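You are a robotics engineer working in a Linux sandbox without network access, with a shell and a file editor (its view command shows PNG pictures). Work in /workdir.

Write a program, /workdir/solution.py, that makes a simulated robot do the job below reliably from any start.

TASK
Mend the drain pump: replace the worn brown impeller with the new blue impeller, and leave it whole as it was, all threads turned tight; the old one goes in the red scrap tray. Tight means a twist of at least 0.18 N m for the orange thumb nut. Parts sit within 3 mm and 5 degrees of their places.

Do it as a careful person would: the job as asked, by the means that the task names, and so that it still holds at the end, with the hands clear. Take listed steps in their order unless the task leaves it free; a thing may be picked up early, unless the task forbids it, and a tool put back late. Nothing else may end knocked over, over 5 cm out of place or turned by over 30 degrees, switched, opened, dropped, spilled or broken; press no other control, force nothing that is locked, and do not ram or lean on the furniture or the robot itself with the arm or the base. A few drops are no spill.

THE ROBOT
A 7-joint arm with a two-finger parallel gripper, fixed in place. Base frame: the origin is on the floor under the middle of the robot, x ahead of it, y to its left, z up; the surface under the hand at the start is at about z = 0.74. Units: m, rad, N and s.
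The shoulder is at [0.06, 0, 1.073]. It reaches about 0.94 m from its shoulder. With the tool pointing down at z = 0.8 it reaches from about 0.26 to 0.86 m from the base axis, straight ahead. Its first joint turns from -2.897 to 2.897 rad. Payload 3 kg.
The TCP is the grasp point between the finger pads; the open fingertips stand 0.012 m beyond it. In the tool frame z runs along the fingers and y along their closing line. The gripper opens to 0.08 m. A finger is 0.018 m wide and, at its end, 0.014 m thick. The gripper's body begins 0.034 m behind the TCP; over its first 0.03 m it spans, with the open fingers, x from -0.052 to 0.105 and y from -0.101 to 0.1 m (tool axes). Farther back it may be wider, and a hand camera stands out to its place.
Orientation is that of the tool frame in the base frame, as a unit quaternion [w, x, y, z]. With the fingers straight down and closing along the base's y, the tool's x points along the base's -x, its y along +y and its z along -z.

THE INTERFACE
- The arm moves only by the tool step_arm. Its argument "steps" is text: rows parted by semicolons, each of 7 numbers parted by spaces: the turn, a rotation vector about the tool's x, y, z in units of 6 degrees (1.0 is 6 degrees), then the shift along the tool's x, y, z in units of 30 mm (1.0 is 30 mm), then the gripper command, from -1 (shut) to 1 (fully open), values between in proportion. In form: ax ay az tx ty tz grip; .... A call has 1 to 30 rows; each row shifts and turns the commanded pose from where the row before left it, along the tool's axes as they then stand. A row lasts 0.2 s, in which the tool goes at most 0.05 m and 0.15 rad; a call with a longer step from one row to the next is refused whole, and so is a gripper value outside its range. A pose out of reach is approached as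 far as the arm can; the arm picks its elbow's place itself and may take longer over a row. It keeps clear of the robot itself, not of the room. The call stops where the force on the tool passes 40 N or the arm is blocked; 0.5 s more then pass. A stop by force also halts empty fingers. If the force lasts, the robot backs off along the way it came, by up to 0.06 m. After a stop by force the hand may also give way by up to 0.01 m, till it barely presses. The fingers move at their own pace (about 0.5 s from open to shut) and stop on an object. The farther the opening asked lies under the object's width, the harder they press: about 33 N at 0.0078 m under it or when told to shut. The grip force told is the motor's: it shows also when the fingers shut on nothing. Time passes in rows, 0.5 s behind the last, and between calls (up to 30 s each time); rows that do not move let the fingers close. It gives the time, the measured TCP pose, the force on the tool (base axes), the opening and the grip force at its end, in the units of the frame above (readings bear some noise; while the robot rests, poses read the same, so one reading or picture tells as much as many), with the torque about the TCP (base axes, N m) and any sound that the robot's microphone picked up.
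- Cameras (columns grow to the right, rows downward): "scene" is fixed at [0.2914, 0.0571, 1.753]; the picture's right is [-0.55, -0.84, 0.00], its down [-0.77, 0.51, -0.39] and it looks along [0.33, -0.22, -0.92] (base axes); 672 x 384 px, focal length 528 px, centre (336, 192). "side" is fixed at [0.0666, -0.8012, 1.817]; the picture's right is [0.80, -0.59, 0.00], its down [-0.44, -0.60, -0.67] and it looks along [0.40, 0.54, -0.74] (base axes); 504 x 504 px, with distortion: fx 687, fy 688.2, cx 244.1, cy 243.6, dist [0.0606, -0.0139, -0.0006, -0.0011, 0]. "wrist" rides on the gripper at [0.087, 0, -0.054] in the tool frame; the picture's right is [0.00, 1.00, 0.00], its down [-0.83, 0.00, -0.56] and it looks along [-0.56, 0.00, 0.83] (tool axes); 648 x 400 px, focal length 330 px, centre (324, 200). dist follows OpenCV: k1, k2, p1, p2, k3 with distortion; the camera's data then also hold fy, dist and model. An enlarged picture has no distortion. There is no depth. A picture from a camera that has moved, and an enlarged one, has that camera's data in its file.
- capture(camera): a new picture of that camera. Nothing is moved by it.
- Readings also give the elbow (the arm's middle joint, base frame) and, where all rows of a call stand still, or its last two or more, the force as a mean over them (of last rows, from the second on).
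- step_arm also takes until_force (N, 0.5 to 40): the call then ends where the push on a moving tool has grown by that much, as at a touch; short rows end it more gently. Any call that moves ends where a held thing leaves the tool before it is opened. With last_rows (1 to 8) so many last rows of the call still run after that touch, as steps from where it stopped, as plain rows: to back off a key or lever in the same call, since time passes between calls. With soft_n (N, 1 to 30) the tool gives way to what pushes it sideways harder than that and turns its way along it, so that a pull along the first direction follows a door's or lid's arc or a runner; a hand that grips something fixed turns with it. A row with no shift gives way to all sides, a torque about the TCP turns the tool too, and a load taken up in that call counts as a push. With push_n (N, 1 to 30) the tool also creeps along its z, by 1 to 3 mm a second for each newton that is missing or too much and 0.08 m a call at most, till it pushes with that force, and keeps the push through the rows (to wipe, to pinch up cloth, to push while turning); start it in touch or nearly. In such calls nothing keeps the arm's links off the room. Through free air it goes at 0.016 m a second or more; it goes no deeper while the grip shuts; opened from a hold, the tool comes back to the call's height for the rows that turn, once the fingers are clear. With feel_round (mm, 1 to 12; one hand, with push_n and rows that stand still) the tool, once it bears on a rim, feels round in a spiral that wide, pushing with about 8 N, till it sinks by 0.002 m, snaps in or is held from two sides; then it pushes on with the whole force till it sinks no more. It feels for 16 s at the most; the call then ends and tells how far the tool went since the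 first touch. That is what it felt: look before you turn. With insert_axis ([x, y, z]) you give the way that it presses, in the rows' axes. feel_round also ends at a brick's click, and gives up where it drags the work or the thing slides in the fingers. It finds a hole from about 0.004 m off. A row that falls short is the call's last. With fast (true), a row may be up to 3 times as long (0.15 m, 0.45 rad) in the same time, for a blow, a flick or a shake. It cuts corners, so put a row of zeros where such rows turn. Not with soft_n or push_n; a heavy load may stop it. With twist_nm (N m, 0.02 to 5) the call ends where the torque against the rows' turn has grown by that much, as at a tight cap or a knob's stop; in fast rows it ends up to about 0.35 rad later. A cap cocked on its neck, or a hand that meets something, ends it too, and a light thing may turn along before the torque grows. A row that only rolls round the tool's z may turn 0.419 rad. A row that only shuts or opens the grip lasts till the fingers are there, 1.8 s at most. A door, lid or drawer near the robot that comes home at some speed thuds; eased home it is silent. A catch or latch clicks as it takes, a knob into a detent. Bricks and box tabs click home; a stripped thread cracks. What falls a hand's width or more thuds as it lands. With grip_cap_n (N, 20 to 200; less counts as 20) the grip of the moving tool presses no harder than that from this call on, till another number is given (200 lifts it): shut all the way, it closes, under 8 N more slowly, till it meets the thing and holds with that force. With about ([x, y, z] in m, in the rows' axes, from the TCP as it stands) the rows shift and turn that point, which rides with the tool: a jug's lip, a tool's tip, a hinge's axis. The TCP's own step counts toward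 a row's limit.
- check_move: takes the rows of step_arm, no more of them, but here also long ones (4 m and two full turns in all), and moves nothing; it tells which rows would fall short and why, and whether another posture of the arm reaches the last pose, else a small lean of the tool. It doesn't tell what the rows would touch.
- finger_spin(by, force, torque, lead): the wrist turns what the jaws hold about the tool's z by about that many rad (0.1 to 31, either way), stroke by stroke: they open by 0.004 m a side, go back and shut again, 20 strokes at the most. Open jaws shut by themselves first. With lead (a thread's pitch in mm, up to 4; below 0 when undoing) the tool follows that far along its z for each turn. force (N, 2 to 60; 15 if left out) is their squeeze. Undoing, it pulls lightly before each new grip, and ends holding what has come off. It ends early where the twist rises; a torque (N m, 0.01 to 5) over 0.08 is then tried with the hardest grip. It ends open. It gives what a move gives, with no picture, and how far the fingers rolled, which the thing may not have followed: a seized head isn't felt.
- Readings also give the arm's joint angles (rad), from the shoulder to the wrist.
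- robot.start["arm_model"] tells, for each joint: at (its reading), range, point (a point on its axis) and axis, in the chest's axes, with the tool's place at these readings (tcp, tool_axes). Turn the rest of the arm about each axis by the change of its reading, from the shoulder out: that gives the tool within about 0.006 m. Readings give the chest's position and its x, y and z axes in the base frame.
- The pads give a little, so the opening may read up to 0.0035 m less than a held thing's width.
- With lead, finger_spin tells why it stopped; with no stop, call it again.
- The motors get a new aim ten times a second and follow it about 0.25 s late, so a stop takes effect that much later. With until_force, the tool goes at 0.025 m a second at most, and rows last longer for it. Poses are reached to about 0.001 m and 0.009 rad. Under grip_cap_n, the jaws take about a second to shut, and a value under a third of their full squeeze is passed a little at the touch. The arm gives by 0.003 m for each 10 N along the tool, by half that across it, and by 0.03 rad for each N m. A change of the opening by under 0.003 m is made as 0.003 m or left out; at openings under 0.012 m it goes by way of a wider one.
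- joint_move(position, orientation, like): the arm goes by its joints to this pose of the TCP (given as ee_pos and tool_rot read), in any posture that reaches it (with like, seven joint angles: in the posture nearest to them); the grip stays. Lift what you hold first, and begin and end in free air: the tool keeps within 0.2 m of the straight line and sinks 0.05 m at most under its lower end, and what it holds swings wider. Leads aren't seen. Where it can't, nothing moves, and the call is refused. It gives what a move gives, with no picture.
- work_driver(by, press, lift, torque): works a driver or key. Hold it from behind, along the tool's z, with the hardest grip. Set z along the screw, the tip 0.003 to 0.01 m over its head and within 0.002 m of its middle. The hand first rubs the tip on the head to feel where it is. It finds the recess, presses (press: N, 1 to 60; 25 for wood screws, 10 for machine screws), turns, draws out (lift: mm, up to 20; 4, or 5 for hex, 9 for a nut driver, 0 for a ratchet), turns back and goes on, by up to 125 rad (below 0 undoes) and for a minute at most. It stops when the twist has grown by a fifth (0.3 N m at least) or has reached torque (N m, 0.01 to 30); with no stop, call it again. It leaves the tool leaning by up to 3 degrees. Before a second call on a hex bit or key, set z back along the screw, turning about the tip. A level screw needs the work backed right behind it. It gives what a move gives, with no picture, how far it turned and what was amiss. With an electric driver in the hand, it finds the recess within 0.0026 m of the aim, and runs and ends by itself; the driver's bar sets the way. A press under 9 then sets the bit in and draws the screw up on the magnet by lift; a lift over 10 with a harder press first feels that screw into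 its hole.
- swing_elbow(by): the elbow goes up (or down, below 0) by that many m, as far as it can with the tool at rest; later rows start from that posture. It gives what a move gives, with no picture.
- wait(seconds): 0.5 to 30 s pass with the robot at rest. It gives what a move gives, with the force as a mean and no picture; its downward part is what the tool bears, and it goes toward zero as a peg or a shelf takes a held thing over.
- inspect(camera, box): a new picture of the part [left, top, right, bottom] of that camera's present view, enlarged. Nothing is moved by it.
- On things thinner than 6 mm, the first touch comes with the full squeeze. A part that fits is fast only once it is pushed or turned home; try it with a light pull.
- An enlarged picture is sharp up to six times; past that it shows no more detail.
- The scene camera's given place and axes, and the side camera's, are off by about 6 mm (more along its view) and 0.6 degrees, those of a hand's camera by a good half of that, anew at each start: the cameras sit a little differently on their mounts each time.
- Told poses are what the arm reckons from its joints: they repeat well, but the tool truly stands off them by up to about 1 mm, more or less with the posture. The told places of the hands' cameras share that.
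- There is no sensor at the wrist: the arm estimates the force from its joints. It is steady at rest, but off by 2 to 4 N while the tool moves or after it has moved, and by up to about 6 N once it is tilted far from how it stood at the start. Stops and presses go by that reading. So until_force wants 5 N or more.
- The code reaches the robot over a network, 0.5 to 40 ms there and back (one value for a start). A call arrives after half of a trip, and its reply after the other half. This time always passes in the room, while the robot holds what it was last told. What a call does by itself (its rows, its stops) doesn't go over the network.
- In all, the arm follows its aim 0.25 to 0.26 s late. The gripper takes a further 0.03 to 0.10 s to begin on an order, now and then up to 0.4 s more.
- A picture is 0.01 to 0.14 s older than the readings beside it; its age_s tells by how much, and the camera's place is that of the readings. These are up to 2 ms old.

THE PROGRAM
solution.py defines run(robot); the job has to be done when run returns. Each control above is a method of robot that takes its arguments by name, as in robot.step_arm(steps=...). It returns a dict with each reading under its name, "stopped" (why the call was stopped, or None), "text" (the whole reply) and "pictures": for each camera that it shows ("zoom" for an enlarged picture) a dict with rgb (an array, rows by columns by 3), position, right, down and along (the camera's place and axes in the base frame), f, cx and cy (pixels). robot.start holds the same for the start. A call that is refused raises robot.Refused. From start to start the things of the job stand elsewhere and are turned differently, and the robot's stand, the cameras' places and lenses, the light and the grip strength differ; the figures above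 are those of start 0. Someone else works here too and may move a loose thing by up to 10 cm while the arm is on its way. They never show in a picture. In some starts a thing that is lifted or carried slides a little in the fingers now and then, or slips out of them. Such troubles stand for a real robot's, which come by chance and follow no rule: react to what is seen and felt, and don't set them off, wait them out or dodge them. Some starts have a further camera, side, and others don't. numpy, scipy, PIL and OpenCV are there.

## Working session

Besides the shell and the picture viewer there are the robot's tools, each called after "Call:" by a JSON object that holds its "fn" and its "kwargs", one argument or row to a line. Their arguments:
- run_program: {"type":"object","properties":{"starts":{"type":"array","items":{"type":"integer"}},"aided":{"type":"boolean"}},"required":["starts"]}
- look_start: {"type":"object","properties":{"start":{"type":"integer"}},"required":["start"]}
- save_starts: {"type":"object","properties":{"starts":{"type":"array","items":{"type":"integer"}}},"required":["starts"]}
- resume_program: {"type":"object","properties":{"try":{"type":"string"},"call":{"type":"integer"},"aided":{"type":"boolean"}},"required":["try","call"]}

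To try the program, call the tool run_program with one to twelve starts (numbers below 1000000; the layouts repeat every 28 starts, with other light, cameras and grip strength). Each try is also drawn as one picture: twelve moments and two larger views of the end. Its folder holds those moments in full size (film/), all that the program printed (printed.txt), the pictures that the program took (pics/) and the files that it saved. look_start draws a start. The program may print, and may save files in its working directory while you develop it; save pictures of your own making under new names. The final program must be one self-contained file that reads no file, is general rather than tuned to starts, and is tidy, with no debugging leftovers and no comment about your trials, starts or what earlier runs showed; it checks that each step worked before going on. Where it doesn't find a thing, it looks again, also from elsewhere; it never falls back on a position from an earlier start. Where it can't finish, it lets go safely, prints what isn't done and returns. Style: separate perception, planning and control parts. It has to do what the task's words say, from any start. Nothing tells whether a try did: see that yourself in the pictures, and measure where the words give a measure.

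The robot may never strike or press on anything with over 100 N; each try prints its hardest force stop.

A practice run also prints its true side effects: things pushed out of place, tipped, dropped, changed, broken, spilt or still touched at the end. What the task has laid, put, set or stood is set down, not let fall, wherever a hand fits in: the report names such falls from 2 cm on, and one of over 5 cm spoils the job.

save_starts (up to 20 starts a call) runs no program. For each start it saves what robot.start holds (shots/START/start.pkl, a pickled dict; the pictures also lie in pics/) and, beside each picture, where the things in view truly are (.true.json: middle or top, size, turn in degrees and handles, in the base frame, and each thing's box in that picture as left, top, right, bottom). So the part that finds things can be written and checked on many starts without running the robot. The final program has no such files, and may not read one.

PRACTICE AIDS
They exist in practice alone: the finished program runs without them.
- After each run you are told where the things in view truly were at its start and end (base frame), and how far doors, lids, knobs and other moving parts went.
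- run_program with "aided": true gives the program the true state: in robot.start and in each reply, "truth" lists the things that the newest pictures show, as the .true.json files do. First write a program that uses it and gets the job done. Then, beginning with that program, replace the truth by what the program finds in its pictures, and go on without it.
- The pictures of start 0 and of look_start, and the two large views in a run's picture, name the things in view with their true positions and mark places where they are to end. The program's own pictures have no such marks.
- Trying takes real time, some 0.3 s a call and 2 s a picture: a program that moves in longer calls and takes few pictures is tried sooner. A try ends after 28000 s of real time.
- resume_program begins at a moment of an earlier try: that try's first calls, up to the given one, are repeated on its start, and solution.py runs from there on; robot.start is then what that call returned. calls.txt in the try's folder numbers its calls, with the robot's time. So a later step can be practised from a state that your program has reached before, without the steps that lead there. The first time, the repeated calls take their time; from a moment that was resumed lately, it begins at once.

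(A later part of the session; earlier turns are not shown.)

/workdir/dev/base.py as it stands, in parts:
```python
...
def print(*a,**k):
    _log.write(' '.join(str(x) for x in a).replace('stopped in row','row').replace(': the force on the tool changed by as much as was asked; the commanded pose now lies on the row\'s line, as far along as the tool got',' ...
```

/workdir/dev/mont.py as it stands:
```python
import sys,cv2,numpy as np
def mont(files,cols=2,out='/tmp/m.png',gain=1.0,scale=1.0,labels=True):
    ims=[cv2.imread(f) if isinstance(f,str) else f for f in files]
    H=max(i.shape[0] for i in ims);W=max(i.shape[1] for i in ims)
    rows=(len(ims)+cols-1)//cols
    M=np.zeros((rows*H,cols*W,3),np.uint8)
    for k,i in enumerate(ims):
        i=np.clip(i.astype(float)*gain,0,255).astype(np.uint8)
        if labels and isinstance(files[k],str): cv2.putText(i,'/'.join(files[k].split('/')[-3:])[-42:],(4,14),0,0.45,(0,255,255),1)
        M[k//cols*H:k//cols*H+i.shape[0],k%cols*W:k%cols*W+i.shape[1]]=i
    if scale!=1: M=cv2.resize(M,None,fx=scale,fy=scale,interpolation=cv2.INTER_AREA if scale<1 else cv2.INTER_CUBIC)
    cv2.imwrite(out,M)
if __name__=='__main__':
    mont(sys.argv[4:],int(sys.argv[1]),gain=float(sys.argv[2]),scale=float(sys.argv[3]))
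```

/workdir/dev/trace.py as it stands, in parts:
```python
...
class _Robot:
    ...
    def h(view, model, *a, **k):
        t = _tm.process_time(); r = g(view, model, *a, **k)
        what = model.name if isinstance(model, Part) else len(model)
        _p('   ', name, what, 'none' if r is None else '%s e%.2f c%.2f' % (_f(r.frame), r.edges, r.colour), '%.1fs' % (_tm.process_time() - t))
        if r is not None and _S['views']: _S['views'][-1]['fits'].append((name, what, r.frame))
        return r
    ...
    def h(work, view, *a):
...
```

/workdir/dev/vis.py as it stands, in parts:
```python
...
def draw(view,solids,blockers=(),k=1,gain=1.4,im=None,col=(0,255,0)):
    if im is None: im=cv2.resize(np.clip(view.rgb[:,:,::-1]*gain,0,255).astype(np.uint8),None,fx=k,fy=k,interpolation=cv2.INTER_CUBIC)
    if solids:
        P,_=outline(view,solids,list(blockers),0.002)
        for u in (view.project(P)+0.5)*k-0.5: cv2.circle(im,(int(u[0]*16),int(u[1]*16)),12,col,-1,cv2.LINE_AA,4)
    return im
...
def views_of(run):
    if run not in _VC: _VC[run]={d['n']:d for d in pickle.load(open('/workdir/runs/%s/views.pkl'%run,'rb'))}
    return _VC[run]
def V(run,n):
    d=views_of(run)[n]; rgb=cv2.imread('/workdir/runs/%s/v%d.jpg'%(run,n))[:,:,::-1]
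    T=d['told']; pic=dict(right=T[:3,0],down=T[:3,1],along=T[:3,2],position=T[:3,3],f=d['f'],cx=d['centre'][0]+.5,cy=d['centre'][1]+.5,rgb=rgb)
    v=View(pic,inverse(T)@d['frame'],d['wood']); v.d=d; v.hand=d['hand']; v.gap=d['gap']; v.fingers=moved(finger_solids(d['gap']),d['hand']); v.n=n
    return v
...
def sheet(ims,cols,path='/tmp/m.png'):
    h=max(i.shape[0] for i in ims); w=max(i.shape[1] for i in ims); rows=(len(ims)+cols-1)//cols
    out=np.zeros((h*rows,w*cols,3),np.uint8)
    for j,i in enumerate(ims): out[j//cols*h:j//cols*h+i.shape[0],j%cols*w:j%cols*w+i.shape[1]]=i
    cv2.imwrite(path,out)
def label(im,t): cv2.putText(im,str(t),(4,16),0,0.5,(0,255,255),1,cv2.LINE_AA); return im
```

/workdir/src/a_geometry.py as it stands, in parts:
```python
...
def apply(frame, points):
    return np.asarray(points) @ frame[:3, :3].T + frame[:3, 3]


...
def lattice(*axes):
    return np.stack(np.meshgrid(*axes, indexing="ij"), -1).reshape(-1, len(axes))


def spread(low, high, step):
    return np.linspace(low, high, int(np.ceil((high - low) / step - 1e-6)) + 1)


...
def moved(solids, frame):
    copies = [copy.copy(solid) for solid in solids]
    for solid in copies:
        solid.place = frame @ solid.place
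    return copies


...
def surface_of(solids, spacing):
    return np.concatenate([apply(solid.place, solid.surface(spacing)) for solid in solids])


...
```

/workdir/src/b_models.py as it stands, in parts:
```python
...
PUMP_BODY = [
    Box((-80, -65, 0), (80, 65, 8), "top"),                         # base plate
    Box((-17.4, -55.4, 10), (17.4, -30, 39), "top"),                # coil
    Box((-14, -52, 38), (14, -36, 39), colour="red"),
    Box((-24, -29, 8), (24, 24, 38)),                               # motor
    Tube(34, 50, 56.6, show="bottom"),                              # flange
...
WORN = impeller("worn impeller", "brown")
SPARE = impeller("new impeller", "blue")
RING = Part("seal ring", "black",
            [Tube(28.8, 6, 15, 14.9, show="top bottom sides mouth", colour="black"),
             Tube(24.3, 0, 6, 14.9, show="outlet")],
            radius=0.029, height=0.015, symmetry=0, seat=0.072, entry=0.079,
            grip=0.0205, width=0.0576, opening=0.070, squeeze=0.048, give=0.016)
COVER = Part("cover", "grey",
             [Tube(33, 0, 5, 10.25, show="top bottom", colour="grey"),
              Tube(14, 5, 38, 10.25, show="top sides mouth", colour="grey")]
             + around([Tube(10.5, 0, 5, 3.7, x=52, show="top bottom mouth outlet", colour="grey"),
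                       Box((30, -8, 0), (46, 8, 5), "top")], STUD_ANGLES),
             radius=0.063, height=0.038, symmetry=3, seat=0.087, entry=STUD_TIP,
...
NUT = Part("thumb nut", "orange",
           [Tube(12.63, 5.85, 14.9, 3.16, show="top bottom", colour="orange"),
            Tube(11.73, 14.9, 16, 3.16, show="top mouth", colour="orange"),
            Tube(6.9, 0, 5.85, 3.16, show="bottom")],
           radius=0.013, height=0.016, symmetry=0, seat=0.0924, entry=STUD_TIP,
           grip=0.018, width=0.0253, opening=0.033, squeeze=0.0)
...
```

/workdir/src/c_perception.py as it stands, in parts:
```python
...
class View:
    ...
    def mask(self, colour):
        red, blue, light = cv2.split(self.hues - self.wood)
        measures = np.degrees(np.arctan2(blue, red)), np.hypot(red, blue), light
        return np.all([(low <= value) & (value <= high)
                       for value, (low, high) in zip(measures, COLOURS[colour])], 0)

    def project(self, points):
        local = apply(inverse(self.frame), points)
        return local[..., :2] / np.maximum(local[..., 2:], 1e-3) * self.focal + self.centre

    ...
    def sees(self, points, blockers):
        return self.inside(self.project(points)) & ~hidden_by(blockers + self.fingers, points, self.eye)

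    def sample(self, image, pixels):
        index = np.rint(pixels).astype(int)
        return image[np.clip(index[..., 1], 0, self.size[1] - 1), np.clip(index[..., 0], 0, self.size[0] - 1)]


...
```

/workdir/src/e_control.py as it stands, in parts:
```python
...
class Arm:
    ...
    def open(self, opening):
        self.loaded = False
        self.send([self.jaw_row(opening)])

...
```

```bash
cd /workdir && for s in 0 9 18 6; do echo == $s; awk '/> insert thumb/{p=1} /> reach_fitted/{p=0} p' runs/014_start$s/log.txt | grep -E "LOAD|until|SETBACK" | cut -c1-150 | head -22; done
```

```text
== 0
 797.1 c556     arm 8 {'until_force': 8} [0.4643, -0.2558, 0.758] F [-1.2, 1.9, -1.7] Mz 0.04 gap 0.0396 0.1 q7 -1.878 el 0.02 
 807.2 c566    LOAD thumb nut True [ 0.48 -0.09  0.02] tilt [-0.2 -0.2] 
 810.8 c570    LOAD thumb nut True [ 0.86 -0.19 -0.32] tilt [-0.3 -0.1] 
 811.8 c572    LOAD thumb nut True [ 1.35 -0.09 -0.71] tilt [-0.4 -0. ] 
 818.2 c577     arm 6 {'until_force': 5} [0.6142, -0.1308, 0.8558] F [-1.8, -0.3, -0.4] Mz 0.17 gap 0.0236 33.2 q7 -2.779 el -0.00 STOP stopped in row
 997.5 c708     arm 7 {'until_force': 8} [0.5118, 0.066, 0.7588] F [-1.3, 1.0, -1.1] Mz -0.11 gap 0.04 0.0 q7 -1.216 el 0.00 
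1010.8 c719    LOAD thumb nut True [0.97 0.04 0.37] tilt [ 0.2 -0.2] 
1012.2 c721    LOAD thumb nut True [ 1.14 -0.11  0.11] tilt [ 0.2 -0.2] 
1014.4 c724    LOAD thumb nut True [ 1.26 -0.08 -0.11] tilt [ 0.2 -0.2] 
1018.4 c727     arm 5 {'until_force': 5} [0.576, -0.0538, 0.8586] F [-1.7, 0.9, 0.2] Mz 0.01 gap 0.0243 33.0 q7 1.316 el 0.02 STOP stopped in row 5: t
1020.7 c729     arm 5 {'until_force': 5} [0.5753, -0.0534, 0.8562] F [-1.7, 0.1, -0.9] Mz 0.07 gap 0.0241 33.2 q7 1.314 el 0.02 STOP stopped in row 5:
1021.7 c730     arm 2 {'until_force': 5} [0.5753, -0.0534, 0.8561] F [-4.6, 1.6, 0.4] Mz 0.13 gap 0.0239 32.5 q7 1.316 el 0.02 STOP stopped in row 2: 
1169.5 c832     arm 8 {'until_force': 8} [0.4165, -0.1939, 0.7572] F [-1.7, 0.7, -1.7] Mz -0.03 gap 0.0403 0.0 q7 -0.6 el 0.01 
1179.6 c843    LOAD thumb nut True [ 0.21 -0.12  0.02] tilt [0.1 0.1] 
1185.5 c849    LOAD thumb nut True [ 0.58 -0.04 -0.35] tilt [0.1 0.1] 
1191.0 c855    LOAD thumb nut True [ 0.76 -0.09 -0.49] tilt [0.  0.1] 
1197.1 c860     arm 6 {'until_force': 5} [0.5265, -0.1262, 0.8585] F [-2.3, 0.0, -0.7] Mz 0.09 gap 0.0248 33.3 q7 -0.738 el 0.00 STOP stopped in row 5
1199.2 c862     arm 5 {'until_force': 5} [0.5266, -0.1259, 0.8588] F [-2.4, 0.5, -0.7] Mz 0.01 gap 0.0248 32.9 q7 -0.738 el 0.00 STOP stopped in row 4
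1199.9 c863 !! SETBACK in insert the thumb nut did not go down on its seat [([0.614, -0.132, 0.839], 80.0, 0), ([0.574, -0.052, 0.84], 92.0, 0), ([0.5
1202.2 c867    LOAD thumb nut True [ 0.33 -0.12 -0.33] tilt [-0.   0.1] 
1203.6 c869    LOAD thumb nut True [ 0.56 -0.1  -0.45] tilt [0.  0.1] 
1209.1 c875    LOAD thumb nut True [ 0.76  0.03 -0.54] tilt [0.1 0.1] 
== 9
 727.5 c487     arm 8 {'until_force': 8} [0.2606, 0.4375, 0.7577] F [-1.6, -0.9, 0.1] Mz 0.06 gap 0.0403 0.0 q7 -0.091 el -0.06 
 738.6 c496    LOAD thumb nut True [0.52 0.07 0.02] tilt [-0.1  0.4] 
 744.5 c502    LOAD thumb nut True [ 0.66  0.29 -0.22] tilt [-0.4  0.5] 
 745.5 c504    LOAD thumb nut True [ 0.89  0.23 -0.38] tilt [-0.7  0.4] 
 751.9 c509     arm 6 {'until_force': 5} [0.1627, 0.6475, 0.8559] F [-0.2, 0.2, 1.4] Mz 0.11 gap 0.0248 40.8 q7 -2.588 el -0.12 STOP stopped in row 6:
 901.0 c600     arm 7 {'until_force': 8} [0.056, 0.477, 0.7585] F [-0.9, -0.9, -0.7] Mz 0.26 gap 0.04 0.0 q7 0.234 el -0.00 
 908.7 c609    LOAD thumb nut True [ 0.22  0.18 -0.27] tilt [-0.4  0.2] 
 912.4 c613    LOAD thumb nut True [ 0.31  0.04 -0.59] tilt [0.  0.1] 
 917.8 c619    LOAD thumb nut True [ 0.61  0.11 -0.62] tilt [-0.3  0. ] 
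 923.2 c623     arm 6 {'until_force': 5} [0.1548, 0.5608, 0.8557] F [-1.1, -1.9, 0.7] Mz 0.15 gap 0.0248 40.2 q7 0.435 el 0.00 STOP stopped in row 6: 
1059.6 c711     arm 7 {'until_force': 8} [0.1703, 0.4218, 0.7582] F [-0.3, 2.3, -1.1] Mz 0.09 gap 0.0403 0.1 q7 -0.255 el -0.00 
1071.1 c722    LOAD thumb nut True [-0.39  0.12 -0.17] tilt [-0.9 -0.2] 
1077.1 c728    LOAD thumb nut True [-0.01  0.05 -0.36] tilt [-1.1 -0.2] 
1082.6 c734    LOAD thumb nut True [ 0.37 -0.01 -0.75] tilt [-1.2 -0.2] 
1088.8 c739     arm 6 {'until_force': 5} [0.235, 0.598, 0.8582] F [-0.4, 0.3, 1.1] Mz 0.22 gap 0.0241 41.0 q7 -1.721 el -0.01 STOP stopped in row 5: t
1091.2 c741     arm 6 {'until_force': 5} [0.2353, 0.5977, 0.856] F [-0.9, 0.7, -0.6] Mz 0.21 gap 0.0234 41.4 q7 -1.719 el -0.01 STOP stopped in row 6:
1092.6 c742     arm 2 {'until_force': 5} [0.2353, 0.5977, 0.856] F [-0.9, 0.8, -0.4] Mz 0.21 gap 0.0234 40.8 q7 -1.719 el -0.01 STOP stopped in row 2:
== 18
 843.1 c607     arm 8 {'until_force': 8} [0.5092, -0.1622, 0.7574] F [-0.2, 0.0, 1.0] Mz 0.02 gap 0.0406 0.0 q7 -0.154 el -0.03 
 853.5 c615    LOAD thumb nut True [0.44 0.19 0.27] tilt [-0.4  0.1] 
 855.0 c617    LOAD thumb nut True [ 0.92  0.07 -0.02] tilt [-0.6 -0. ] 
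 857.2 c620    LOAD thumb nut True [ 0.87  0.2  -0.13] tilt [-0.6 -0. ] 
 859.2 c621     arm 6 {'until_force': 5} [0.6888, -0.0246, 0.8565] F [-1.4, -0.6, 1.5] Mz 0.1 gap 0.0248 40.6 q7 -2.67 el -0.09 STOP stopped in row 6:
1013.5 c718     arm 8 {'until_force': 8} [0.4791, 0.0521, 0.7582] F [-0.9, 0.8, 1.9] Mz 0.17 gap 0.0406 0.0 q7 -0.183 el -0.01 
1023.5 c728    LOAD thumb nut True [ 0.2   0.19 -0.45] tilt [-0.7  0.2] 
1029.3 c734    LOAD thumb nut True [ 0.37  0.15 -0.75] tilt [-0.4  0.1] 
1030.7 c736    LOAD thumb nut True [ 0.88  0.17 -0.85] tilt [-0.7  0.1] 
1037.3 c741     arm 5 {'until_force': 5} [0.6073, 0.0089, 0.8557] F [-1.1, -0.6, -2.7] Mz 0.36 gap 0.0248 41.0 q7 0.934 el -0.00 STOP stopped in row 5
1212.4 c870     arm 8 {'until_force': 8} [0.4694, -0.0929, 0.7574] F [-0.6, -0.7, 2.8] Mz 0.14 gap 0.04 0.0 q7 -0.22 el -0.02 
1220.9 c879    LOAD thumb nut True [ 0.44 -0.12 -0.23] tilt [-0.2 -0.1] 
1226.9 c885    LOAD thumb nut True [ 1.05  0.1  -0.75] tilt [-0.2  0.1] 
1230.1 c889    LOAD thumb nut True [ 1.41  0.03 -0.93] tilt [-0.3  0.1] 
1236.4 c894     arm 6 {'until_force': 5} [0.6195, -0.0783, 0.8558] F [0.3, -0.5, -2.6] Mz 0.08 gap 0.0236 41.2 q7 -1.176 el -0.04 STOP stopped in row 
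== 6
 799.4 c552     arm 8 {'until_force': 8} [0.4659, -0.0483, 0.7573] F [2.5, -0.9, 0.8] Mz 0.01 gap 0.0396 0.1 q7 -0.606 el -0.06 
 807.7 c560    LOAD thumb nut True [-0.06  0.29  0.15] tilt [-0.9  0.1] 
 809.3 c562    LOAD thumb nut True [ 0.24  0.22 -0.29] tilt [-1.1  0.1] 
 815.2 c568    LOAD thumb nut True [ 0.15  0.36 -0.13] tilt [-1.2  0.1] 
 818.4 c570     arm 5 {'until_force': 5} [0.56, -0.221, 0.8557] F [1.7, 0.3, 3.0] Mz 0.1 gap 0.0249 36.7 q7 -2.737 el -0.06 STOP stopped in row 5: the
 969.0 c658     arm 8 {'until_force': 8} [0.4648, -0.3987, 0.7571] F [2.2, 0.0, 1.3] Mz 0.09 gap 0.0399 0.0 q7 -1.442 el -0.02 
 977.1 c666 !! SETBACK in insert the load slipped out of the fingers [([0.561, -0.22, 0.839], -149.0, 0), ([0.464, -0.397, 0.748], 23.0, 0), ([0.335, 
 994.9 c681     arm 8 {'until_force': 8} [0.4643, -0.3984, 0.7577] F [2.2, -0.8, 2.4] Mz 0.04 gap 0.0399 0.0 q7 -1.459 el -0.02 
 994.9 c682 !! SETBACK in reach_loose the thumb nut is not between the fingers [([0.561, -0.22, 0.839], -149.0, 0), ([0.371, -0.383, 0.748], 24.0, 0),
 998.9 c687 !! SETBACK in reach_loose the thumb nut is not where it was [([0.561, -0.22, 0.839], -149.0, 0), ([0.371, -0.383, 0.748], 24.0, 0), ([0.33
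1013.7 c701     arm 7 {'until_force': 8} [0.37, -0.3844, 0.7579] F [2.3, -0.8, 1.6] Mz 0.11 gap 0.0399 0.0 q7 -0.197 el -0.02 
1024.2 c712    LOAD thumb nut True [ 0.3   0.14 -0.21] tilt [-0.  0.] 
1030.2 c718    LOAD thumb nut True [ 0.28  0.16 -0.3 ] tilt [-0.  0.] 
1036.1 c724    LOAD thumb nut True [ 0.34  0.17 -0.54] tilt [-0.1  0. ] 
1042.6 c729     arm 5 {'until_force': 5} [0.481, -0.1804, 0.8555] F [1.7, -1.3, 2.1] Mz -0.02 gap 0.0246 36.6 q7 0.689 el -0.02 STOP stopped in row 5:
1190.5 c830     arm 7 {'until_force': 8} [0.3357, -0.2683, 0.7589] F [1.5, -1.6, 1.3] Mz 0.16 gap 0.0405 0.1 q7 -0.335 el -0.00 
1202.0 c841    LOAD thumb nut True [ 0.38  0.24 -0.62] tilt [-0.4 -0.1] 
1203.5 c843    LOAD thumb nut True [ 0.71  0.24 -0.79] tilt [-0.6 -0. ] 
1209.0 c849    LOAD thumb nut True [ 0.85  0.2  -0.91] tilt [-0.6 -0.1] 
1215.5 c854     arm 5 {'until_force': 5} [0.485, -0.2683, 0.8553] F [1.9, -1.9, 1.8] Mz 0.13 gap 0.0249 36.6 q7 -1.6 el -0.01 STOP stopped in row 5: t
```

```bash
cd /workdir && for d in runs/012_* runs/013_* runs/014_*; do grep -n -B3 -A2 "left the tool" $d/log.txt | grep -E "left the tool|SETBACK|> take|heard" | sed "s|^|$(basename $d) |" | sed -E 's/F \[[^]]*\] Mz [-0-9.]+//; s/q7.*STOP//; s/the held thing left.*is *//' | cut -c1-260; done
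```

```text
012_start1 320: 440.2 c243     arm 3  [0.3511, 0.6058, 0.8601]  gap 0.0629 0.0  stopped in row 3: 
012_start14 538- 562.7 c391 !! SETBACK in insert the seal ring did not go down on its seat [([0.098, 0.746, 0.828], -12.0, 0)]
012_start14 540: 563.8 c392     arm 3  [0.099, 0.7462, 0.9087]  gap 0.0529 3.2  stopped in row 3: 
012_start14 585- 584.0 c419 !! SETBACK in insert the seal ring did not go down on its seat [([0.098, 0.746, 0.828], -12.0, 2)]
012_start14 587: 585.4 c420     arm 3  [0.0988, 0.7466, 0.9141]  gap 0.0529 0.0  stopped in row 3: 
012_start18 396: 502.4 c301     arm 2  [0.6275, -0.0315, 0.86]  gap 0.053 2.6  stopped in row 2: 
012_start18 639- 654.0 c459 !! SETBACK in insert the seal ring did not go down on its seat [([0.627, -0.03, 0.828], 110.0, 7)]
012_start18 641: 655.2 c460     arm 3  [0.6291, -0.03, 0.9146]  gap 0.053 1.9  stopped in row 3: 
012_start18 905: 805.8 c628     arm 22  [0.5566, -0.1321, 0.9157]  gap 0.0 28.7  stopped in row 7: heard: thud
012_start18 962: 841.9 c663     arm 22  [0.5103, -0.1733, 0.915]  gap 0.0 31.6  stopped in row 22: heard: thud
012_start19 324: 439.1 c247     arm 3  [0.6721, 0.2283, 0.8606]  gap 0.053 3.6  stopped in row 3: 
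012_start2 333: 461.6 c256     arm 3  [0.6214, 0.0161, 0.8603]  gap 0.0522 3.5  stopped in row 3: 
012_start2 539- 595.5 c390 !! SETBACK in insert the seal ring did not go down on its seat [([0.619, 0.016, 0.829], -108.0, 1)]
012_start2 541: 596.5 c391     arm 3  [0.6193, 0.0156, 0.8962]  gap 0.0524 2.9  stopped in row 3: 
012_start23 356: 482.6 c270     arm 2  [0.5762, -0.0483, 0.8594]  gap 0.0529 3.0  stopped in row 2: 
012_start25 333: 450.4 c256     arm 3  [0.6565, -0.01, 0.861]  gap 0.0525 4.1  stopped in row 3: 
012_start25 546- 590.8 c397 !! SETBACK in insert the seal ring did not go down on its seat [([0.658, -0.009, 0.829], -120.0, 6)]
012_start25 548: 592.0 c398     arm 3  [0.657, -0.0087, 0.9129]  gap 0.0529 0.0  stopped in row 3: 
012_start3 382: 486.5 c288     arm 3  [0.1868, 0.5838, 0.8601]  gap 0.0522 4.2  stopped in row 3: 
012_start5 321: 433.0 c244     arm 2  [0.652, -0.3414, 0.8589]  gap 0.0533 2.8  stopped in row 2: 
012_start8 110: 156.3 c90     arm 15 {'until_force': 5} [0.1643, 0.5321, 0.7713]  gap 0.0 27.9  stopped in row 5: 
012_start8 427: 520.8 c317     arm 2  [0.2384, 0.7007, 0.8589]  gap 0.0505 6.6  stopped in row 2: 
014_start1 756- 766.3 c527 !! SETBACK in insert the seal ring did not go down on its seat [([0.351, 0.607, 0.827], -19.0, 2)]
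014_start1 758: 767.4 c528     arm 3  [0.3516, 0.6064, 0.9088]  gap 0.0448 0.1  stopped in row 3: 
014_start1 759- 767.4 c528 !! SETBACK in back_off the load slipped out of the fingers [([0.349, 0.609, 0.823], 1.0, 14)]
014_start13 430- 569.5 c334 > take seal ring
014_start13 433: 573.5 c337     arm 3  [0.2811, 0.5887, 0.8607]  gap 0.0478 8.6  stopped in row 3: 
014_start13 723: 752.0 c508     arm 7  [0.0589, 0.4861, 0.9153]  gap 0.0451 0.0  stopped in row 1: heard: thud
014_start13 724- 752.0 c508 !! SETBACK in insert the load slipped out of the fingers [([0.052, 0.482, 0.766], 37.0, 0)]
014_start13 756- 771.3 c528 > take seal ring
014_start13 758: 772.7 c530     arm 2  [0.0511, 0.4831, 0.7626]  gap 0.0475 7.9  stopped in row 1: 
014_start13 783: 786.4 c544     arm 3  [0.2812, 0.5904, 0.9153]  gap 0.0463 0.0  stopped in row 3: 
014_start13 784- 786.4 c544 !! SETBACK in park the load slipped out of the fingers [([0.28, 0.583, 0.84], 0.0, 3)]
014_start14 757- 767.4 c528 !! SETBACK in insert the seal ring did not go down on its seat [([0.097, 0.747, 0.828], -4.0, 4)]
014_start14 759: 768.6 c529     arm 3  [0.098, 0.7478, 0.9142]  gap 0.0457 0.1  stopped in row 3: 
014_start14 760- 768.6 c529 !! SETBACK in back_off the load slipped out of the fingers [([0.097, 0.749, 0.822], -7.0, 14)]
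014_start18 420- 559.1 c324 > take seal ring
014_start18 423: 562.5 c327     arm 2  [0.6387, -0.0318, 0.8605]  gap 0.0488 6.5  stopped in row 2: 
014_start18 565- 654.3 c413 > take seal ring
014_start18 567: 655.8 c415     arm 2  [0.425, -0.0166, 0.7658]  gap 0.0502 5.2  stopped in row 1: 
014_start18 600- 676.1 c435 !! SETBACK in insert the seal ring did not go down on its seat [([0.639, -0.032, 0.829], -82.0, 0)]
014_start18 602: 677.1 c436     arm 3  [0.6398, -0.0321, 0.9086]  gap 0.0502 5.5  stopped in row 3: 
014_start18 636- 694.9 c455 !! SETBACK in insert the seal ring did not go down on its seat [([0.639, -0.032, 0.828], -82.0, 0)]
014_start18 638: 695.9 c456     arm 3  [0.6399, -0.0318, 0.8965]  gap 0.0485 7.0  stopped in row 3: 
014_start18 672- 712.8 c475 !! SETBACK in insert the seal ring did not go down on its seat [([0.64, -0.031, 0.827], -83.0, 1)]
014_start18 674: 713.8 c476     arm 3  [0.6411, -0.0304, 0.9091]  gap 0.0499 5.4  stopped in row 3: 
014_start18 791- 777.0 c542 !! SETBACK in insert the seal ring did not go down on its seat [([0.639, -0.032, 0.828], -82.0, 0)]
014_start18 793: 777.9 c543     arm 3  [0.6401, -0.0314, 0.8974]  gap 0.0508 5.6  stopped in row 3: 
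014_start19 426- 559.0 c330 > take seal ring
014_start19 429: 563.0 c333     arm 2  [0.6706, 0.2272, 0.8606]  gap 0.049 7.4  stopped in row 2: 
014_start25 388: 531.8 c305     arm 9  [0.6302, -0.1572, 0.9151]  gap 0.0 23.4  stopped in row 8: heard: thud
014_start25 389- 531.8 c305 !! SETBACK in set_down the load slipped out of the fingers [([0.647, -0.127, 0.764], -65.0, 6)]
014_start3 586: 705.2 c438     arm 11  [0.3347, 0.67, 0.976]  gap 0.0 28.8  stopped in row 8: heard: thud
014_start3 587- 705.2 c438 !! SETBACK in find_tray the load slipped out of the fingers [([0.311, 0.655, 0.758], -9.0, 2)]
014_start6 435- 572.2 c331 > take seal ring
014_start6 438: 575.8 c334     arm 3  [0.5087, -0.2238, 0.8597]  gap 0.0489 6.1  stopped in row 3: 
014_start6 627- 693.3 c447 > take seal ring
014_start6 628: 694.6 c448     arm 1 {'grip_cap_n': 200} [0.6735, -0.1493, 0.7609]  gap 0.0501 0.0  stopped in row 1: 
014_start6 629- 694.6 c448 !! SETBACK in take the fingers did not close on the seal ring [([0.674, -0.147, 0.747], -101.0, 0)]
014_start6 710- 743.6 c497 !! SETBACK in insert the seal ring did not go down on its seat [([0.511, -0.222, 0.829], -92.0, 0)]
014_start6 712: 744.5 c498     arm 3  [0.5096, -0.2243, 0.8974]  gap 0.0498 0.0  stopped in row 3: 
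014_start6 713- 744.5 c498 !! SETBACK in back_off the load slipped out of the fingers [([0.51, -0.222, 0.849], -93.0, 0)]
014_start6 957- 973.7 c663 > take thumb nut
014_start6 960: 977.1 c666     arm 5  [0.4662, -0.3988, 0.9098]  gap 0.0 29.1  stopped in row 5: 
014_start6 961- 977.1 c666 !! SETBACK in insert the load slipped out of the fingers [([0.561, -0.22, 0.839], -149.0, 0), ([0.464, -0.397, 0.748], 23.0, 0), ([0.335, -0.268, 0.748], -162.0, 0)]
014_start8 604- 688.5 c435 > take seal ring
014_start8 606: 690.0 c437     arm 2  [-0.0169, 0.5947, 0.762]  gap 0.0428 2.5  stopped in row 1: 
014_start8 810- 798.4 c548 !! SETBACK in insert the seal ring did not go down on its seat [([0.226, 0.706, 0.826], 25.0, 0)]
014_start8 813: 799.5 c549     arm 3  [0.2265, 0.7045, 0.9135]  gap 0.0408 0.0  stopped in row 3: 
014_start8 814- 799.5 c549 !! SETBACK in back_off the load slipped out of the fingers [([0.227, 0.703, 0.819], 18.0, 0)]
```

```bash
cd /workdir && sed -n '626,642p;706,730p' runs/014_start6/log.txt | cut -c1-170; echo; sed -n '716,728p;754,790p' runs/014_start13/log.txt | cut -c1-170; sed -n '600,610p' runs/014_start8/log.txt | cut -c1-170
```

```text
 693.3 c447     on_support seal ring [674.0 -148.9 740.0 y-101.3 t0.0] e0.98 c0.99 0.2s
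 693.3 c447 > take seal ring
 694.6 c448     arm 1 {'grip_cap_n': 200} [0.6735, -0.1493, 0.7609] F [2.2, 0.2, 1.2] Mz 0.21 gap 0.0501 0.0 q7 0.264 el -0.07 STOP stopped in row 1: the held thing left 
 694.6 c448 !! SETBACK in take the fingers did not close on the seal ring [([0.674, -0.147, 0.747], -101.0, 0)]
 694.6 c448 > back_off 
 695.8 c449     arm 1  [0.6735, -0.1494, 0.7609] F [2.3, 0.1, 1.0] Mz 0.21 gap 0.0507 4.7 q7 0.265 el -0.07 
 697.5 c450     arm 6  [0.6731, -0.1498, 0.9149] F [2.2, 1.6, -0.3] Mz 0.18 gap 0.0507 5.0 q7 0.152 el -0.06 
 697.5 c450 > fit seal ring
 697.5 c450 > insert seal ring
 697.5 c450 > reach_loose seal ring
 698.3 c451     arm 1  [0.6744, -0.1485, 0.9145] F [1.6, 0.3, 0.5] Mz 0.16 gap 0.0507 5.3 q7 0.155 el -0.06 
 699.0 c452     arm 1  [0.6742, -0.149, 0.9158] F [1.2, -0.7, 0.8] Mz 0.12 gap 0.0507 4.7 q7 0.152 el -0.06 
 699.0 c453    look 453 f786
 699.0 c453     track 2 [689.0 -160.7 740.0 y-101.3 t0.0] e0.27 c0.00 0.2s
 699.0 c453     on_support seal ring [689.0 -160.7 740.0 y-101.3 t0.0] e0.27 c0.00 0.2s
 699.0 c453 !! SETBACK in reach_loose the seal ring is not where it was [([0.675, -0.147, 0.903], -101.0, 1)]
 699.0 c453 > back_off 
 740.7 c494     arm 9 {'until_force': 5} [0.5101, -0.2245, 0.8398] F [1.1, -0.4, 1.2] Mz 0.19 gap 0.0564 36.8 q7 -0.26 el -0.05 STOP stopped in row 5: the force on the to
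 741.5 c495     arm 1  [0.5101, -0.2243, 0.8429] F [1.9, -1.5, 0.8] Mz 0.15 gap 0.0564 37.0 q7 -0.267 el -0.05 
 742.9 c496     arm 8 {'until_force': 5} [0.5101, -0.2243, 0.8398] F [1.5, 0.4, 2.5] Mz 0.13 gap 0.0564 36.7 q7 -0.262 el -0.05 STOP stopped in row 4: the force on the to
 743.6 c497     arm 1  [0.5106, -0.224, 0.8441] F [0.9, -0.1, -1.4] Mz 0.15 gap 0.0564 36.7 q7 -0.281 el -0.05 
 743.6 c497 !! SETBACK in insert the seal ring did not go down on its seat [([0.511, -0.222, 0.829], -92.0, 0)]
 743.6 c497 > back_off seal ring
 744.5 c498     arm 3  [0.5096, -0.2243, 0.8974] F [2.0, 1.2, 0.0] Mz 0.12 gap 0.0498 0.0 q7 -0.398 el -0.03 STOP stopped in row 3: the held thing left the tool; the comm
 744.5 c498 !! SETBACK in back_off the load slipped out of the fingers [([0.51, -0.222, 0.849], -93.0, 0)]
 744.5 c498 > back_off seal ring
 745.2 c499     arm 1  [0.5095, -0.2244, 0.8973] F [2.3, 0.7, 0.4] Mz 0.1 gap 0.0498 0.0 q7 -0.398 el -0.03 
 745.9 c500     arm 1  [0.5097, -0.2241, 0.9144] F [1.4, -0.7, 0.2] Mz 0.1 gap 0.0498 0.0 q7 -0.431 el -0.02 
 745.9 c500 > fit seal ring
 745.9 c500 > locate seal ring
 746.6 c501     arm 1  [0.5086, -0.224, 0.9159] F [1.5, -0.2, 0.7] Mz 0.1 gap 0.0498 0.0 q7 -0.428 el -0.02 
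 747.4 c502     arm 1  [0.5086, -0.2241, 0.9146] F [2.6, -1.5, 1.1] Mz 0.05 gap 0.0498 0.2 q7 -0.407 el -0.02 
 747.4 c503    look 503 f357
 747.4 c503     track 19 [508.5 -223.8 740.0 y-87.8 t0.0] e0.84 c1.00 0.1s
 747.4 c503    PUMP True [508.5 -223.8 740.0 y-87.8 t0.0] [([0.509, -0.222, 0.79], -88.0, 0)]
 747.4 c503     on_seat seal ring [508.6 -223.7 811.9 y-87.8 t1.1] e0.95 c0.93 0.2s
 747.4 c503    SEAT seal ring True -0.08 [([0.51, -0.222, 0.819], -93.0, 0)]
 748.5 c504     arm 1  [0.5086, -0.2242, 0.9147] F [2.3, -1.1, 0.8] Mz 0.05 gap 0.0498 0.1 q7 -0.419 el -0.02 
 749.2 c505     arm 1  [0.5087, -0.2231, 0.9157] F [1.7, -0.3, 1.5] Mz 0.06 gap 0.0498 0.2 q7 -0.421 el -0.02 
 749.2 c506    look 506 f358
 749.2 c506     track 21 [508.8 -223.8 740.0 y-87.8 t0.0] e0.87 c0.92 0.1s
 749.2 c506    PUMP True [508.7 -223.9 740.0 y-87.8 t0.0] [([0.509, -0.222, 0.79], -88.0, 0)]

 747.6 c504    look 504 f330
 747.6 c504     track 2 [50.5 482.9 740.0 y11.0 t0.0] e0.99 c1.00 0.1s
 747.6 c504     on_support seal ring [50.5 482.8 740.0 y11.0 t0.0] e0.99 c1.00 0.2s
 747.6 c504 > take seal ring
 749.0 c505     arm 1 {'grip_cap_n': 200} [0.0505, 0.4827, 0.7609] F [-0.1, -0.8, 5.0] Mz -0.08 gap 0.0468 7.3 q7 -0.017 el -0.06 
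 750.0 c506     arm 2  [0.05, 0.4823, 0.7753] F [-0.5, -0.2, -0.6] Mz -0.04 gap 0.0468 6.6 q7 -0.037 el -0.06 
 751.5 c507     arm 5  [0.0503, 0.4818, 0.9147] F [-1.1, -0.3, -0.4] Mz 0.0 gap 0.0468 7.2 q7 -0.321 el -0.01 
 752.0 c508     arm 7  [0.0589, 0.4861, 0.9153] F [-2.4, -1.6, 1.1] Mz -0.05 gap 0.0451 0.0 q7 -0.311 el -0.02 STOP stopped in row 1: the held thing left the tool; the co
 752.0 c508 !! SETBACK in insert the load slipped out of the fingers [([0.052, 0.482, 0.766], 37.0, 0)]
 752.0 c508 > back_off seal ring
 752.8 c509     arm 1  [0.059, 0.4861, 0.9151] F [-1.5, -0.6, -0.1] Mz -0.07 gap 0.0451 0.0 q7 -0.309 el -0.02 
 752.8 c509 > fit seal ring
 752.8 c509 > locate seal ring
 770.1 c527     arm 3  [0.0511, 0.4823, 0.7604] F [-0.6, -0.9, 0.7] Mz -0.22 gap 0.0701 0.1 q7 -0.099 el -0.04 
 771.3 c528     arm 3  [0.0513, 0.4831, 0.7603] F [-0.8, -0.9, 0.0] Mz -0.15 gap 0.0701 0.0 q7 -0.112 el -0.04 
 771.3 c528 > take seal ring
 772.2 c529     arm 1 {'grip_cap_n': 200} [0.0512, 0.483, 0.7605] F [-0.3, -0.5, -0.2] Mz -0.13 gap 0.0461 13.8 q7 -0.112 el -0.04 
 772.7 c530     arm 2  [0.0511, 0.4831, 0.7626] F [-0.9, 0.1, -0.9] Mz -0.11 gap 0.0475 7.9 q7 -0.113 el -0.04 STOP stopped in row 1: the held thing left the tool; the co
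 773.7 c531     arm 2  [0.051, 0.4827, 0.7756] F [-0.5, -1.4, -2.8] Mz -0.07 gap 0.047 7.1 q7 -0.129 el -0.04 
 775.2 c532     arm 5  [0.0509, 0.4832, 0.9153] F [-1.3, 0.4, -1.2] Mz -0.11 gap 0.047 6.4 q7 -0.34 el -0.01 
 777.1 c533     arm 7  [0.2806, 0.5868, 0.9145] F [-1.5, 0.0, 0.6] Mz -0.1 gap 0.047 6.8 q7 -0.072 el -0.02 
 777.9 c534     arm 1  [0.2799, 0.5871, 0.9158] F [-0.7, -0.4, 0.3] Mz -0.01 gap 0.047 7.0 q7 -0.059 el -0.02 
 777.9 c535    look 535 f330
 777.9 c535     in_fingers 2 [279.3 584.4 896.9 y-35.5 t1.7] e0.90 c0.98 0.0s
 777.9 c535    LOAD seal ring True [ 2.16  0.17 -1.61] tilt [-1.6  0. ] [([0.28, 0.586, 0.903], 2.0, 0)]
 777.9 c535     track 19 [280.5 587.5 740.0 y-12.7 t0.0] e0.90 c1.00 0.1s
 777.9 c535    PUMP True [280.5 587.5 740.0 y-12.7 t0.0] [([0.28, 0.587, 0.79], -13.0, 0)]
 779.7 c536     arm 5  [0.2818, 0.5909, 0.85] F [-1.1, -0.7, 1.6] Mz -0.03 gap 0.0473 6.9 q7 -0.047 el -0.02 
 780.8 c537     arm 3  [0.2815, 0.5898, 0.8501] F [-2.0, 0.5, 1.5] Mz -0.23 gap 0.047 7.1 q7 -0.04 el -0.02 
 782.0 c538     arm 3  [0.281, 0.5908, 0.8497] F [0.7, -0.5, 1.4] Mz -0.25 gap 0.047 6.8 q7 -0.045 el -0.02 
 783.1 c539     arm 3  [0.2813, 0.5897, 0.8495] F [0.0, 0.9, 0.6] Mz -0.09 gap 0.0473 7.1 q7 -0.04 el -0.02 
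 784.2 c540     arm 3  [0.2814, 0.5902, 0.8503] F [-0.3, 0.4, 0.6] Mz -0.02 gap 0.047 6.8 q7 -0.04 el -0.02 
 784.2 c541    look 541 f330
 784.2 c541     in_fingers 2 [280.5 586.8 831.6 y-35.6 t1.9] e0.92 c0.99 0.0s
 784.2 c541    LOAD seal ring True [ 2.84  0.15 -1.78] tilt [-1.9  0.1] [([0.281, 0.589, 0.837], 2.0, 0)]
 784.2 c541     track 19 [280.4 587.3 740.0 y-12.8 t0.0] e0.89 c0.96 0.1s
 784.2 c541    PUMP True [280.4 587.3 740.0 y-12.8 t0.0] [([0.28, 0.587, 0.79], -13.0, 0)]
 785.3 c542     arm 1  [0.2812, 0.5905, 0.8406] F [-0.2, -1.0, 0.8] Mz -0.11 gap 0.0504 22.1 q7 -0.045 el -0.03 
 785.3 c543    look 543 f330
 785.3 c543     in_fingers 2 [279.4 584.1 823.9 y-35.6 t3.9] e0.87 c1.00 0.0s
 785.3 c543    LOAD seal ring True [ 5.28  0.22 -3.7 ] tilt [-3.8  0.1] [([0.28, 0.589, 0.827], 2.0, 1)]
 785.3 c543 > park seal ring
 786.4 c544     arm 3  [0.2812, 0.5904, 0.9153] F [-0.6, -1.2, -0.8] Mz -0.09 gap 0.0463 0.0 q7 -0.061 el -0.02 STOP stopped in row 3: the held thing left the tool; the c
 786.4 c544 !! SETBACK in park the load slipped out of the fingers [([0.28, 0.583, 0.84], 0.0, 3)]
 786.4 c544 > back_off seal ring
 787.1 c545     arm 1  [0.2812, 0.5902, 0.9151] F [-1.0, 0.6, 0.0] Mz -0.03 gap 0.0463 0.1 q7 -0.061 el -0.02 
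 787.1 c545 > fit seal ring
 787.1 c545 > locate seal ring
 787.8 c546     arm 1  [0.2805, 0.5873, 0.9153] F [-1.1, 1.2, -0.5] Mz -0.04 gap 0.0463 0.1 q7 -0.063 el -0.02 
 788.6 c547     arm 1  [0.2804, 0.5873, 0.9151] F [-0.8, -0.1, -0.5] Mz -0.01 gap 0.0463 0.1 q7 -0.054 el -0.02 
 685.1 c432     arm 3  [-0.0167, 0.5953, 0.7613] F [1.1, 1.2, -0.3] Mz -0.13 gap 0.0699 0.1 q7 -0.145 el -0.07 
 686.2 c433     arm 3  [-0.0169, 0.5952, 0.7607] F [-0.6, 2.7, 0.4] Mz -0.13 gap 0.0699 0.0 q7 -0.152 el -0.07 
 687.4 c434     arm 3  [-0.0158, 0.5958, 0.7603] F [0.3, 2.2, 1.8] Mz -0.08 gap 0.0699 0.0 q7 -0.145 el -0.07 
 688.5 c435     arm 3  [-0.0169, 0.5941, 0.7605] F [1.0, 1.7, 0.8] Mz 0.0 gap 0.0699 0.0 q7 -0.143 el -0.07 
 688.5 c435 > take seal ring
 689.6 c436     arm 1 {'grip_cap_n': 200} [-0.017, 0.5948, 0.7608] F [1.3, 1.7, -0.3] Mz -0.07 gap 0.0414 32.5 q7 -0.141 el -0.07 
 690.0 c437     arm 2  [-0.0169, 0.5947, 0.762] F [1.0, 3.0, 0.8] Mz -0.07 gap 0.0428 2.5 q7 -0.141 el -0.07 STOP stopped in row 1: the held thing left the tool; the comm
 691.4 c438     arm 2  [-0.0167, 0.5945, 0.7756] F [-0.1, 2.8, -1.5] Mz -0.12 gap 0.0438 10.7 q7 -0.15 el -0.07 
 693.0 c439     arm 5  [-0.0169, 0.5938, 0.9148] F [0.5, 2.8, -0.1] Mz -0.03 gap 0.0438 10.6 q7 -0.267 el -0.06 
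 694.9 c440     arm 7  [0.2274, 0.7052, 0.9159] F [0.0, 2.2, 0.3] Mz -0.13 gap 0.0438 11.1 q7 -0.75 el -0.05 
 695.6 c441     arm 1  [0.229, 0.7034, 0.9145] F [1.0, 1.1, 0.6] Mz 0.08 gap 0.0438 10.9 q7 -0.766 el -0.05 
```

```bash
cd /workdir && sed -n '388,470p' runs/014_start25/log.txt | grep -E "look|on_support|SETBACK" | cut -c1-120 | head -24; cat > /tmp/a.py <<'E'
exec(open('/workdir/dev/vis.py').read())
ims=[]
vs=views_of('014_start25'); ns=[n for n in vs if n>305 and vs[n]['f']<335][:3]
for n in ns:
    v=V('014_start25',n); im=draw(v,None,gain=1.3); ims.append(label(im.copy(),n))
    m=v.mask('grey'); im[m]=(255,0,255); im[v.mask('black')]=(0,255,0); ims.append(im)
sheet(ims,2)
E
python3 /tmp/a.py
```

```text
 531.8 c305 !! SETBACK in set_down the load slipped out of the fingers [([0.647, -0.127, 0.764], -65.0, 6)]
 536.8 c310    look 310 f330
 536.8 c311    look 311 f904
 536.8 c311     on_support cover [641.2 -47.4 740.0 y-24.1 t0.0] e0.53 c0.79 0.6s
 536.8 c312    look 312 f1007
 536.8 c312     on_support cover [683.9 8.2 740.0 y48.6 t0.0] e0.00 c1.00 0.6s
 536.8 c313    look 313 f1178
 536.8 c313     on_support cover [871.7 -56.4 740.0 y8.6 t0.0] e0.38 c0.39 0.7s
 536.8 c314    look 314 f1333
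 536.8 c314     on_support cover [957.6 -61.6 740.0 y2.6 t0.0] e0.46 c0.53 0.7s
 536.8 c315    look 315 f1389
 536.8 c315     on_support cover [925.2 -355.2 740.0 y-47.6 t0.0] e0.28 c0.11 0.7s
 536.8 c316    look 316 f1736
 536.8 c316     on_support cover [1152.9 -163.8 740.0 y0.0 t0.0] e0.00 c1.00 0.4s
 544.3 c319    look 319 f330
 544.3 c320    look 320 f1345
 544.3 c320     on_support cover [665.6 -28.6 740.0 y42.9 t0.0] e0.00 c1.00 0.5s
 544.3 c321    look 321 f985
 544.3 c321     on_support cover [853.1 -91.4 740.0 y-53.6 t0.0] e0.39 c0.45 0.8s
 544.3 c322    look 322 f1118
 544.3 c322     on_support cover [883.9 -254.5 740.0 y38.0 t0.0] e0.23 c0.78 0.8s
 544.3 c323    look 323 f1233
 544.3 c323     on_support cover [784.1 -394.9 740.0 y25.5 t0.0] e0.27 c0.22 0.8s
 544.3 c324    look 324 f1118
```

View /tmp/m.png

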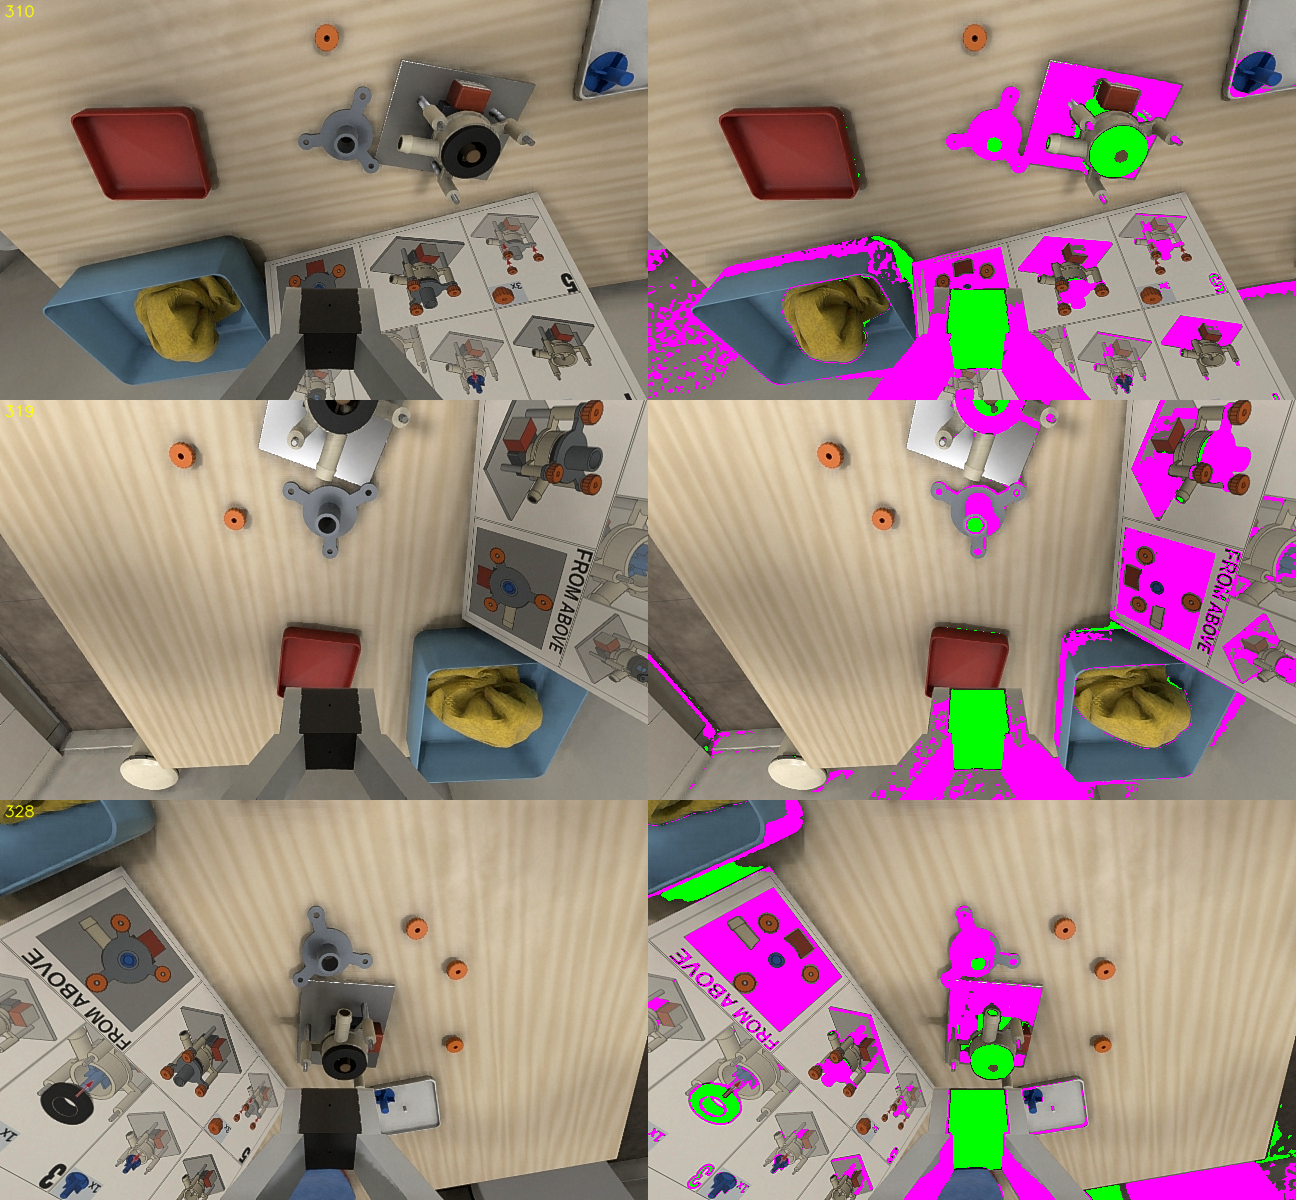

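```bash
cd /workdir && cat > /tmp/a.py <<'E'
exec(open('/workdir/dev/vis.py').read())
PARTS={p.name:p for p in (NUT,COVER,RING,WORN,SPARE)}
def pol(h):
    return np.c_[np.degrees(np.arctan2(h[:,1],h[:,0])),np.hypot(h[:,0],h[:,1]),h[:,2]]
for s in (0,1,3,6,8,9,13,14,18,19,23,25):
    run='014_start%d'%s; vs=views_of(run); C=[];P=[];H=[]
    for n,d in list(vs.items())[12::2]:
        if d['pump'] is None: continue
        v=V(run,n); sol=moved(PUMP_BODY,d['pump']); cov=None
        for name,seat,fitted,frame,grip,height in d['items']:
            F=d['hand']@grip if grip is not None else d['pump']@seat if fitted else frame
            if F is None: continue
            S=moved(PARTS[name].solids,F); sol+=S
            if name=='cover' and (grip is not None or not fitted): cov=S
        if cov:
            pts=surface_of(cov,.004); pts=pts[v.sees(pts,sol)]; C.append(v.sample(v.hues,v.project(pts))-v.wood)
        pts=apply(d['pump'],lattice(spread(-.075,.075,.006),spread(-.06,.06,.006),[.0085])); pts=pts[v.sees(pts,sol)]; P.append(v.sample(v.hues,v.project(pts))-v.wood)
    C=pol(np.concatenate(C)); P=pol(np.concatenate(P))
    f=lambda A: ' '.join(str(np.round(np.percentile(A[:,k],[15,50,85]),2)) for k in range(3))
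    print(s,np.round(v.wood,2),'cover',f(C),'| plate',f(P))
E
python3 /tmp/a.py
```

```text
0 [ 0.07 -0.2   4.61] cover [119.64 125.08 135.28] [0.11 0.22 0.27] [-1.56 -0.93 -0.62] | plate [112.42 119.46 127.62] [0.11 0.14 0.21] [-0.67 -0.36  0.05]
1 [ 0.1  -0.22  4.62] cover [120.7  124.23 129.89] [0.12 0.24 0.29] [-1.03 -0.53 -0.35] | plate [115.39 120.29 129.4 ] [0.13 0.16 0.2 ] [-0.74 -0.37  0.52]
3 [ 0.12 -0.2   4.66] cover [121.62 129.22 139.22] [0.1  0.16 0.23] [-1.76 -1.37 -0.86] | plate [112.49 119.97 125.2 ] [0.12 0.17 0.22] [-0.8  -0.36  0.37]
6 [ 0.11 -0.25  4.7 ] cover [115.99 126.96 144.54] [0.12 0.18 0.24] [-1.88 -1.46 -0.89] | plate [108.23 118.84 125.5 ] [0.12 0.17 0.2 ] [-0.9  -0.53  0.07]
8 [ 0.1  -0.15  4.77] cover [118.34 128.14 141.61] [0.12 0.18 0.23] [-1.76 -1.31 -0.86] | plate [113.64 119.02 126.66] [0.11 0.16 0.2 ] [-0.69 -0.38  0.08]
9 [ 0.13 -0.2   4.8 ] cover [116.44 125.61 137.39] [0.12 0.18 0.25] [-1.58 -1.19 -0.61] | plate [105.51 116.66 121.93] [0.11 0.16 0.2 ] [-0.71 -0.33  0.02]
13 [ 0.13 -0.25  4.53] cover [120.26 123.34 138.1 ] [0.1  0.18 0.25] [-1.39 -0.61 -0.36] | plate [114.98 119.56 126.86] [0.12 0.16 0.22] [-0.61 -0.27  0.35]
14 [ 0.08 -0.19  4.54] cover [118.42 123.36 135.34] [0.08 0.22 0.27] [-1.33 -0.71 -0.38] | plate [115.69 119.64 128.58] [0.13 0.15 0.2 ] [-0.58 -0.31 -0.03]
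18 [ 0.03 -0.16  4.83] cover [119.17 124.09 130.22] [0.16 0.24 0.27] [-1.35 -0.82 -0.57] | plate [112.72 117.22 121.62] [0.12 0.16 0.19] [-0.66 -0.37 -0.17]
19 [ 0.07 -0.18  4.75] cover [119.69 122.48 133.62] [0.1  0.21 0.26] [-1.5  -0.77 -0.4 ] | plate [114.32 120.22 132.9 ] [0.1  0.13 0.19] [-1.01 -0.59  0.18]
23 [ 0.12 -0.24  4.43] cover [119.59 123.18 134.99] [0.12 0.22 0.25] [-1.2  -0.65 -0.35] | plate [116.18 120.98 126.01] [0.12 0.17 0.2 ] [-0.52 -0.25 -0.05]Traceback (most recent call last):
  File "/tmp/a.py", line 18, in <module>
    C=pol(np.concatenate(C)); P=pol(np.concatenate(P))
          ~~~~~~~~~~~~~~^^^
ValueError: need at least one array to concatenate
```

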